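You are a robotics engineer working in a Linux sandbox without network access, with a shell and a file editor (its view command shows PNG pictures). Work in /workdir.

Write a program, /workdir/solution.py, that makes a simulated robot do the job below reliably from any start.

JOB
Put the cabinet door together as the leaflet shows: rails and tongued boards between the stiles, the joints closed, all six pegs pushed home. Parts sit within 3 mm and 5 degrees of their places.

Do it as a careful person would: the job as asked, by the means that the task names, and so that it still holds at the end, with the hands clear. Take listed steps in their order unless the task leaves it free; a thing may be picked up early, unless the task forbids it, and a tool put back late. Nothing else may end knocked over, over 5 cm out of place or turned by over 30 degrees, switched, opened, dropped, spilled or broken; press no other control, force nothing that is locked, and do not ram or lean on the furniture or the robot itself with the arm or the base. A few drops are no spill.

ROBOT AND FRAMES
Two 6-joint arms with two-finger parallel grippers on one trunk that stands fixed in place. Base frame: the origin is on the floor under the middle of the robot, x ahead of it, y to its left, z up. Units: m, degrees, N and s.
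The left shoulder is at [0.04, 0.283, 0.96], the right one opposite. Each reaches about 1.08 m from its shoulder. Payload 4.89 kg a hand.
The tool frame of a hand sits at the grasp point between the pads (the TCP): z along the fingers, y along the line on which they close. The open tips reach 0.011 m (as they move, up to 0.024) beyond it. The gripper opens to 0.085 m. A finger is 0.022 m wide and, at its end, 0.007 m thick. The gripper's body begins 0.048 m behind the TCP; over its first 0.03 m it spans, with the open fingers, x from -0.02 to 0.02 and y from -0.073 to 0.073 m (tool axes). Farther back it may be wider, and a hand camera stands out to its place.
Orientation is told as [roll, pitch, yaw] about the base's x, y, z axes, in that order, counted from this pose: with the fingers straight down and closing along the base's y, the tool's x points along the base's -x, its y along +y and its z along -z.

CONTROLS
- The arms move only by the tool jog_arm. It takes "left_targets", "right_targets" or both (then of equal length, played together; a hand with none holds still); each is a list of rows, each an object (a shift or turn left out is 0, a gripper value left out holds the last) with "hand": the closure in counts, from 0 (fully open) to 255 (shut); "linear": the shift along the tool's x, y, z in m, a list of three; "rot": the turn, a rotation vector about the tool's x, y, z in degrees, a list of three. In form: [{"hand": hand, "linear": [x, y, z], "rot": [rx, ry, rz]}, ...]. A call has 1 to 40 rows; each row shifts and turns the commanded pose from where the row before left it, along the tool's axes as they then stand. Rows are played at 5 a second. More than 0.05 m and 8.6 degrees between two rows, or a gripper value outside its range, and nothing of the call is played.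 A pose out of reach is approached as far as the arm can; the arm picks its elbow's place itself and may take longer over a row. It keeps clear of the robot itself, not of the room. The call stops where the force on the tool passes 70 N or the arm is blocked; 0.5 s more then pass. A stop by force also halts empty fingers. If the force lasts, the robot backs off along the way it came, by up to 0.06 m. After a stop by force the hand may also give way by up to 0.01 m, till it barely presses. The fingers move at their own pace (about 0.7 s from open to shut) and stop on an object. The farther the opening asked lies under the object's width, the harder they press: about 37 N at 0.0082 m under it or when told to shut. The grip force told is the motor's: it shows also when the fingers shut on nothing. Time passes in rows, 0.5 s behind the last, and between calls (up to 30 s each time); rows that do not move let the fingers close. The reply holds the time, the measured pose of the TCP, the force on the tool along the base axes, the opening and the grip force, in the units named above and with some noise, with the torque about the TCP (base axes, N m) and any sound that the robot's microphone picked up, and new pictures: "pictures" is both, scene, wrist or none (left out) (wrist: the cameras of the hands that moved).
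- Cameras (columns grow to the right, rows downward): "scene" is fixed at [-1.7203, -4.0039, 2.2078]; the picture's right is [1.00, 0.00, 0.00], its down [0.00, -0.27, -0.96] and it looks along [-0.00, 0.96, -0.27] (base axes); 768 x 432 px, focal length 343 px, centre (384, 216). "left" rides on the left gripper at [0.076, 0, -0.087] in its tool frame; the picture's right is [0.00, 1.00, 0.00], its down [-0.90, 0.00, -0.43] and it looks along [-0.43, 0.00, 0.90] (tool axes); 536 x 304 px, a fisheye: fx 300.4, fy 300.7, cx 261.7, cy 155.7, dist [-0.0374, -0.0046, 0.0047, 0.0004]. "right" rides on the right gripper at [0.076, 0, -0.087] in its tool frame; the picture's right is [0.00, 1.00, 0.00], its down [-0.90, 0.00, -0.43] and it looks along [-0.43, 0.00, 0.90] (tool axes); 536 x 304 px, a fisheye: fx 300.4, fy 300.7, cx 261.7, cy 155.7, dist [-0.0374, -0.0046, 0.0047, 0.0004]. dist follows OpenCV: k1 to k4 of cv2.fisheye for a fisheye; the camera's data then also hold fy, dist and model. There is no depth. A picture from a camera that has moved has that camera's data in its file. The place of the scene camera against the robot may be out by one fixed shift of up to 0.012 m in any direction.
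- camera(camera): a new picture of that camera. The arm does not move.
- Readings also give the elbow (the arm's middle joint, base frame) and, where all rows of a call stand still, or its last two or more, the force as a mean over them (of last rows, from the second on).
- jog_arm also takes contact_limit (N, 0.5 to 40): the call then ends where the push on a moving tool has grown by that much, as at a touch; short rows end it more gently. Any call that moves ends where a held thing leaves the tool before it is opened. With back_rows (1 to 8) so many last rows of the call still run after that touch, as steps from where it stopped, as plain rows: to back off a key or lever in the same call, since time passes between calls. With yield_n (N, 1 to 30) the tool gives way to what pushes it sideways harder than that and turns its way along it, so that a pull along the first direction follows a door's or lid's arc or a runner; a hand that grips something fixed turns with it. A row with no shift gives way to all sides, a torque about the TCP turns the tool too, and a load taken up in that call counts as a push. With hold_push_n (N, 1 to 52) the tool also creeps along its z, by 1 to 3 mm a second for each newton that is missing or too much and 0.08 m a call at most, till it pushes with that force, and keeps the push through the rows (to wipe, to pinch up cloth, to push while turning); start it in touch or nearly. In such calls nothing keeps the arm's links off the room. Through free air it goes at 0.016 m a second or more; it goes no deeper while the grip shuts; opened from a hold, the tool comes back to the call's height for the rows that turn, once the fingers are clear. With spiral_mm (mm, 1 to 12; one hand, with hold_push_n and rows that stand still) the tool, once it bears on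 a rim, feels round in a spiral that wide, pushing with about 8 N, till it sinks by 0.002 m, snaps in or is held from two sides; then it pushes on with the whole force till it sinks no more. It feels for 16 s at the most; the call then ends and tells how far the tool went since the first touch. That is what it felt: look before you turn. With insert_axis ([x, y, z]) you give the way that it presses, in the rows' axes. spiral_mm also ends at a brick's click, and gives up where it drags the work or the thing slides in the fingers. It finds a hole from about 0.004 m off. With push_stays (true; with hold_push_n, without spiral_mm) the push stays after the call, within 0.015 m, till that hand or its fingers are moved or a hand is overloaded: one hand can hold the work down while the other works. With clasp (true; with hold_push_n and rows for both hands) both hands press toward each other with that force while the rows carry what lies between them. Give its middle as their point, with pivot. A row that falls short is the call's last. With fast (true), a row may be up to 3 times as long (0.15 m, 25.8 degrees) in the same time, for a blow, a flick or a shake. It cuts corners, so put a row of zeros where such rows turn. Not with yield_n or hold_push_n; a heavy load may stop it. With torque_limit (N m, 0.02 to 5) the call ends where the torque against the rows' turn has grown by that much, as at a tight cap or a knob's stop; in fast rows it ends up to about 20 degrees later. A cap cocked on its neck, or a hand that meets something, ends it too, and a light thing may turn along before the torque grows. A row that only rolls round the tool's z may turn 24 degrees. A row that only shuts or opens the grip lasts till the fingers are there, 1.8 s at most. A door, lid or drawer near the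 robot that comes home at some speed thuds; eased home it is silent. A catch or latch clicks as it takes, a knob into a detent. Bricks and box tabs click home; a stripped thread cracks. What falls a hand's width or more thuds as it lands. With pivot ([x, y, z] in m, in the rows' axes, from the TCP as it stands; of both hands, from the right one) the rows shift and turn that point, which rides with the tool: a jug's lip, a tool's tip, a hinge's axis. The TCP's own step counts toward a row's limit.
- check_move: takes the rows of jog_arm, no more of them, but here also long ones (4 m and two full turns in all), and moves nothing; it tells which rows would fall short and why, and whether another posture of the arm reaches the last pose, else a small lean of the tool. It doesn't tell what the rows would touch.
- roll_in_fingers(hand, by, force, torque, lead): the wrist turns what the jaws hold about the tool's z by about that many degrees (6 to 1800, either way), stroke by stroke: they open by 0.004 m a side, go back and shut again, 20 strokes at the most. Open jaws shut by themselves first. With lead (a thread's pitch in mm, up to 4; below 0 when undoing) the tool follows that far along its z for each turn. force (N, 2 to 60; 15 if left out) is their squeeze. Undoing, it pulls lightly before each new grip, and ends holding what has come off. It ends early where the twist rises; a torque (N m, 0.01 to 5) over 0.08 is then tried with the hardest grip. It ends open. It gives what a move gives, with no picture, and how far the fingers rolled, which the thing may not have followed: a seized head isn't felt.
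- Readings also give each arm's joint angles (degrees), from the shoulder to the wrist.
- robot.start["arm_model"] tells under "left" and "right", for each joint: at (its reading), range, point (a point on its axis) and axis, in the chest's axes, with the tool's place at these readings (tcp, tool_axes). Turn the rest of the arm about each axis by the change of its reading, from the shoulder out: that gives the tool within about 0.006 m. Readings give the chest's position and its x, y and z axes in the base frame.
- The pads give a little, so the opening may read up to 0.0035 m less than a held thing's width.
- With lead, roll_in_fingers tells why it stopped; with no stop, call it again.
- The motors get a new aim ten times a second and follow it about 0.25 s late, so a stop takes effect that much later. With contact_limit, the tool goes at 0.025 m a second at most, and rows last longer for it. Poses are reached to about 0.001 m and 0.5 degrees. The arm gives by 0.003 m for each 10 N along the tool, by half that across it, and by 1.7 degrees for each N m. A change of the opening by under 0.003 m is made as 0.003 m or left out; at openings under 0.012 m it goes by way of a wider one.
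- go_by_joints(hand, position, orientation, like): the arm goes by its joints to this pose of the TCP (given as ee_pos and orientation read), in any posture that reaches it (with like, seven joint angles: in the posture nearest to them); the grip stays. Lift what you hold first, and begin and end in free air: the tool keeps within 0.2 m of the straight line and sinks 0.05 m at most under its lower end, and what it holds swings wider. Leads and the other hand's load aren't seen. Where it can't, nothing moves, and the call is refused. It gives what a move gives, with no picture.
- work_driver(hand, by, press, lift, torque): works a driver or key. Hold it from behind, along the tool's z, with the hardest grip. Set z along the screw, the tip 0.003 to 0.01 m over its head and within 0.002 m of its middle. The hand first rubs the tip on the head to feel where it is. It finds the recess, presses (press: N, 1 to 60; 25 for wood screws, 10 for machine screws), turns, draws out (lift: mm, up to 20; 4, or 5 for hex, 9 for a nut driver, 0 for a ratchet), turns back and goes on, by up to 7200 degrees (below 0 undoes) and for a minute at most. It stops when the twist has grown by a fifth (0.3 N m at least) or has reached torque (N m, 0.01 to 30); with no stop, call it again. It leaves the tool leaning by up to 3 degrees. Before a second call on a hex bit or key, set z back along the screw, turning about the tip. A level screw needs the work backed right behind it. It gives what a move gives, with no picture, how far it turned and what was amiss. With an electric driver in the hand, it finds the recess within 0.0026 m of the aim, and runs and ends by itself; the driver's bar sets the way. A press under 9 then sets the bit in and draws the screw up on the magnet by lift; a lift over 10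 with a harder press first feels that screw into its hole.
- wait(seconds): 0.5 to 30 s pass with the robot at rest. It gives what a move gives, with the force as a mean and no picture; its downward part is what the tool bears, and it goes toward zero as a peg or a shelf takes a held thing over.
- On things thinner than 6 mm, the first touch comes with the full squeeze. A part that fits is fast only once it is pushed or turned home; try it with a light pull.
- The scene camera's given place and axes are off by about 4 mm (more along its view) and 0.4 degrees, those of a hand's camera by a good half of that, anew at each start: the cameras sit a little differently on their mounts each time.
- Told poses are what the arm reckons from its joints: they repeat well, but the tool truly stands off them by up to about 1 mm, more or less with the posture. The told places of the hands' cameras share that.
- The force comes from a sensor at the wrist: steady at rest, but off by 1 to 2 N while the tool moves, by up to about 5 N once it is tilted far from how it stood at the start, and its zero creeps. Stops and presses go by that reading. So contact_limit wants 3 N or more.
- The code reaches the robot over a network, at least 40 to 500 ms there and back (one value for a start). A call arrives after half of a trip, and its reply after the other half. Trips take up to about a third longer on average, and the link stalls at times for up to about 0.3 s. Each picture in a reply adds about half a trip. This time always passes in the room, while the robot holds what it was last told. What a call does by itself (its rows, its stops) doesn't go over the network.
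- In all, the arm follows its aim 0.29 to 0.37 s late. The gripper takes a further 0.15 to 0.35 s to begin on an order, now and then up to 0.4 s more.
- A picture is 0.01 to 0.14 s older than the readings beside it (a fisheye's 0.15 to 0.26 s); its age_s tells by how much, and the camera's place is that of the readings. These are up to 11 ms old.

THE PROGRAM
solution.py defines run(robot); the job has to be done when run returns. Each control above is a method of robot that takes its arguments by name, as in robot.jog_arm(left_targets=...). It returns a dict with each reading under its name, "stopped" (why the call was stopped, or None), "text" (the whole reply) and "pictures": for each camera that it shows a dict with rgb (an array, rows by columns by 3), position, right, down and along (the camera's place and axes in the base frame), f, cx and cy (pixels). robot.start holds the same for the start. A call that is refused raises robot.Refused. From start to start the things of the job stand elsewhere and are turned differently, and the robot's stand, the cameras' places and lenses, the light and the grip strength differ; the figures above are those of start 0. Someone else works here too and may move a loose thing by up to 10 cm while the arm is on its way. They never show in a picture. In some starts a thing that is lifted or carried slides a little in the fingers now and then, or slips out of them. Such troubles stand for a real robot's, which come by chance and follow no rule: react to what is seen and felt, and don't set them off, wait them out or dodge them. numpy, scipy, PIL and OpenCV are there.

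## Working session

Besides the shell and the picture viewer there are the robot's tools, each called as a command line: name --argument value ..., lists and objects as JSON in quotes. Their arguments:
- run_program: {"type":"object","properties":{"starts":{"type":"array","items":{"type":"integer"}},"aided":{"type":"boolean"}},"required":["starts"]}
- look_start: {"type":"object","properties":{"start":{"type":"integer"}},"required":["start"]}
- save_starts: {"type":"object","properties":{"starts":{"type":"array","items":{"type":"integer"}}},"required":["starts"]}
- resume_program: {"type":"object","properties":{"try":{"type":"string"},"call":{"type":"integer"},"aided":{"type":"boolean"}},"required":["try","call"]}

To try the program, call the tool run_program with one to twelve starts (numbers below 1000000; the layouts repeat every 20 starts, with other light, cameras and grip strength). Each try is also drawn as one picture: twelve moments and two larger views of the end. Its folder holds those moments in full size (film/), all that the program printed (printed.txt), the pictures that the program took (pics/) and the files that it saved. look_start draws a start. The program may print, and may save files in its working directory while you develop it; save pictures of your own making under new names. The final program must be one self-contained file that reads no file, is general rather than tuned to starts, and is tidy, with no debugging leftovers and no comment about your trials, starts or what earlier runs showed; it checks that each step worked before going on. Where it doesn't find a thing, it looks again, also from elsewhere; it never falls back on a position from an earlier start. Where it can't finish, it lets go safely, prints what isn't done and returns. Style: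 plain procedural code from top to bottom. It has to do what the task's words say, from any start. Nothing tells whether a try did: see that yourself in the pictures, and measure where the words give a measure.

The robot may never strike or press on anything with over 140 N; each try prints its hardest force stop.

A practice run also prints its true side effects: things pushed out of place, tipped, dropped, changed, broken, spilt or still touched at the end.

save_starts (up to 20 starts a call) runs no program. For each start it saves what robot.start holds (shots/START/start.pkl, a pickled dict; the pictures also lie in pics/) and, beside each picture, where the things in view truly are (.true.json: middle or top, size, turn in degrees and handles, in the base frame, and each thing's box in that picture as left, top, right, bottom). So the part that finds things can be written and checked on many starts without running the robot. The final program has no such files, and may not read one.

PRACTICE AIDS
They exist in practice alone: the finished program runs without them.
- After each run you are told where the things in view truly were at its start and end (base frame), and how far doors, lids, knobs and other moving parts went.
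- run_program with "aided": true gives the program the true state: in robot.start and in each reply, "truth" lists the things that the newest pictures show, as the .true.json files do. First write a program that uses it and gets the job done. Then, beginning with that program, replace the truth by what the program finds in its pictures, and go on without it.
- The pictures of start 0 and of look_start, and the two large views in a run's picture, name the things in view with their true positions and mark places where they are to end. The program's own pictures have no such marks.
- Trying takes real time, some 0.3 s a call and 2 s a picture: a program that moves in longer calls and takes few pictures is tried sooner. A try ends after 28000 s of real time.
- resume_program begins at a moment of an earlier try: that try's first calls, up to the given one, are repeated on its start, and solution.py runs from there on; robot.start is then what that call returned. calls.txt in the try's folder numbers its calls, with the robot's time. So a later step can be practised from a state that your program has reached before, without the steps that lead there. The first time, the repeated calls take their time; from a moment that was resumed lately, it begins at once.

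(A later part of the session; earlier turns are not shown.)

```bash
cd /workdir && grep -E "TROUBLE|seat_err|tenons|shift_stile [LR]|take_positions [LR]|grip knob|>press [LR]|match relocate" runs/051_start202/log.txt | head -40 | cut -c1-200
```

```text
     match relocate plain stile [0.647, -0.1222, -91.7113] 0.99 0.68 (0.2 -0.0 0.3)
     tenons -0.6/0.2 0.1/0.1 0.5/0.2 door [ 2.1 -2.4 -1.7]
     match relocate knobbed stile [0.8355, -0.1307, 86.35] 1.00 0.51 (-0.7 0.4 0.4)
     seat_error fit_part knobbed stile 0 side 2.7 out 24.4 turn -1.93
546 t=1200 fit_part>shift_stile>take_for_sliding>take_positions L 6  [0.6405, -0.1588, 0.7881] [-0.2, -27.6, -1.6] F [-5.1, 5.9, 21.5] w 0.0 g27  
     match grip knobbed stile [0.8359, -0.1303, 86.2879] 1.00 0.18 (-0.3 0.0 0.3)
     grip knobbed stile right in tool mm [-0.   0.1  0. ] deg [ 0.2   0.2  -0.31]
553 t=1212 attempt>attempt>fit_part>shift_stile R 1  [0.8336, -0.1661, 0.7778] [-0.1, 0.2, 86.6] F [0.5, -6.6, 0.5] w 0.0439 g36 ('oF', [-4.4, 4.7, 21.2], 0.7881) 
554 t=1213 attempt>attempt>fit_part>shift_stile R 1  [0.8335, -0.1658, 0.7779] [-0.3, 0.3, 86.6] F [3.0, -8.4, -0.6] w 0.0439 g36 ('oF', [-4.6, 5.5, 21.3], 0.7881) 
555 t=1214 attempt>attempt>fit_part>shift_stile R 1  [0.8337, -0.1643, 0.7778] [-0.3, 0.6, 86.6] F [2.9, -10.3, -0.3] w 0.0439 g36 ('oF', [-4.5, 5.4, 21.7], 0.7881) 
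556 t=1215 attempt>attempt>fit_part>shift_stile R 1  [0.8337, -0.164, 0.7778] [-0.3, 0.6, 86.7] F [2.7, -10.1, 0.6] w 0.0439 g37 ('oF', [-4.2, 5.5, 21.2], 0.7881) 
565 t=1239 attempt>fit_part>press>take_positions R 3  [0.6118, 0.0087, 0.7632] [-0.1, -27.0, -1.4] F [-0.8, -0.7, -1.0] w 0.0704   
568 t=1246 attempt>attempt>fit_part>press L 5  [0.8669, 0.0025, 0.7675] [0.1, -8.4, -1.5] F [9.9, 2.0, 1.4] w 0.016  ('oF', [-4.9, -1.6, 0.1], 0.7628) 
569 t=1248 attempt>attempt>fit_part>press L 4  [0.8514, 0.0018, 0.7667] [0.0, -8.4, -1.4] F [10.6, 0.6, 2.4] w 0.016  ('oF', [-6.5, -0.2, -0.6], 0.7628) 
570 t=1250 attempt>attempt>fit_part>press L 4  [0.8421, 0.0037, 0.7665] [0.0, -8.8, -1.1] F [23.4, 0.3, -1.1] w 0.016  ('oF', [-17.5, -1.5, 1.1], 0.7625) 
571 t=1252 attempt>attempt>fit_part>press L 2  [0.8391, 0.0042, 0.7664] [0.0, -9.1, -1.0] F [30.6, 0.5, 2.3] w 0.016  ('oF', [-25.1, -1.9, 2.6], 0.7629) 
572 t=1253 attempt>attempt>fit_part>press L 9  [0.8569, 0.0008, 0.7674] [0.1, -7.9, -1.6] F [-0.2, 0.3, -0.3] w 0.016   ['stopped in row 5 (right hand): the held thing left the tool; the commanded pos
     match relocate plain stile [0.6461, -0.1217, -92.7106] 0.90 0.31 (0.7 0.2 0.3)
     tenons -1.2/-0.0 -1.5/-0.0 -1.9/-0.0 door [ 1.6 -3.2 -2.7]
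     match relocate knobbed stile [0.8117, -0.128, 87.8373] 1.00 0.44 (-1.0 0.2 -0.2)
     seat_error fit_part knobbed stile 0 side -2.0 out 1.8 turn 0.65
582 t=1279 attempt>fit_part>press>take_positions L 4  [0.6036, -0.2514, 0.7638] [0.3, -26.8, -2.6] F [-3.6, 0.0, 0.4] w 0.0704   
585 t=1286 attempt>attempt>fit_part>press R 5  [0.8347, -0.2627, 0.7671] [0.2, -1.0, -2.8] F [18.0, -4.0, -1.0] w 0.0167  ('oF', [-16.1, 2.2, 1.0], 0.7628) 
586 t=1289 attempt>attempt>fit_part>press R 5  [0.8214, -0.2628, 0.7679] [0.2, -2.0, -3.0] F [48.3, -5.3, -1.6] w 0.0167  ('oF', [-47.0, 4.8, 0.8], 0.7614) 
587 t=1291 attempt>attempt>fit_part>press R 11  [0.8467, -0.2615, 0.7666] [0.2, -0.1, -2.8] F [-0.5, -0.6, -0.5] w 0.0164   ['stopped in row 8 (left hand): the held thing left the tool; the commanded 
     match relocate plain stile [0.6481, -0.1207, -91.7817] 1.00 0.32 (0.7 0.1 0.2)
     tenons -0.2/0.0 0.3/0.0 0.2/-0.0 door [ 0.6 -1.3 -1.8]
     match relocate knobbed stile [0.8122, -0.1259, 88.0224] 1.00 0.46 (-0.9 -0.3 0.0)
     seat_error fit_part knobbed stile 0 side -0.0 out 0.2 turn -0.17
```

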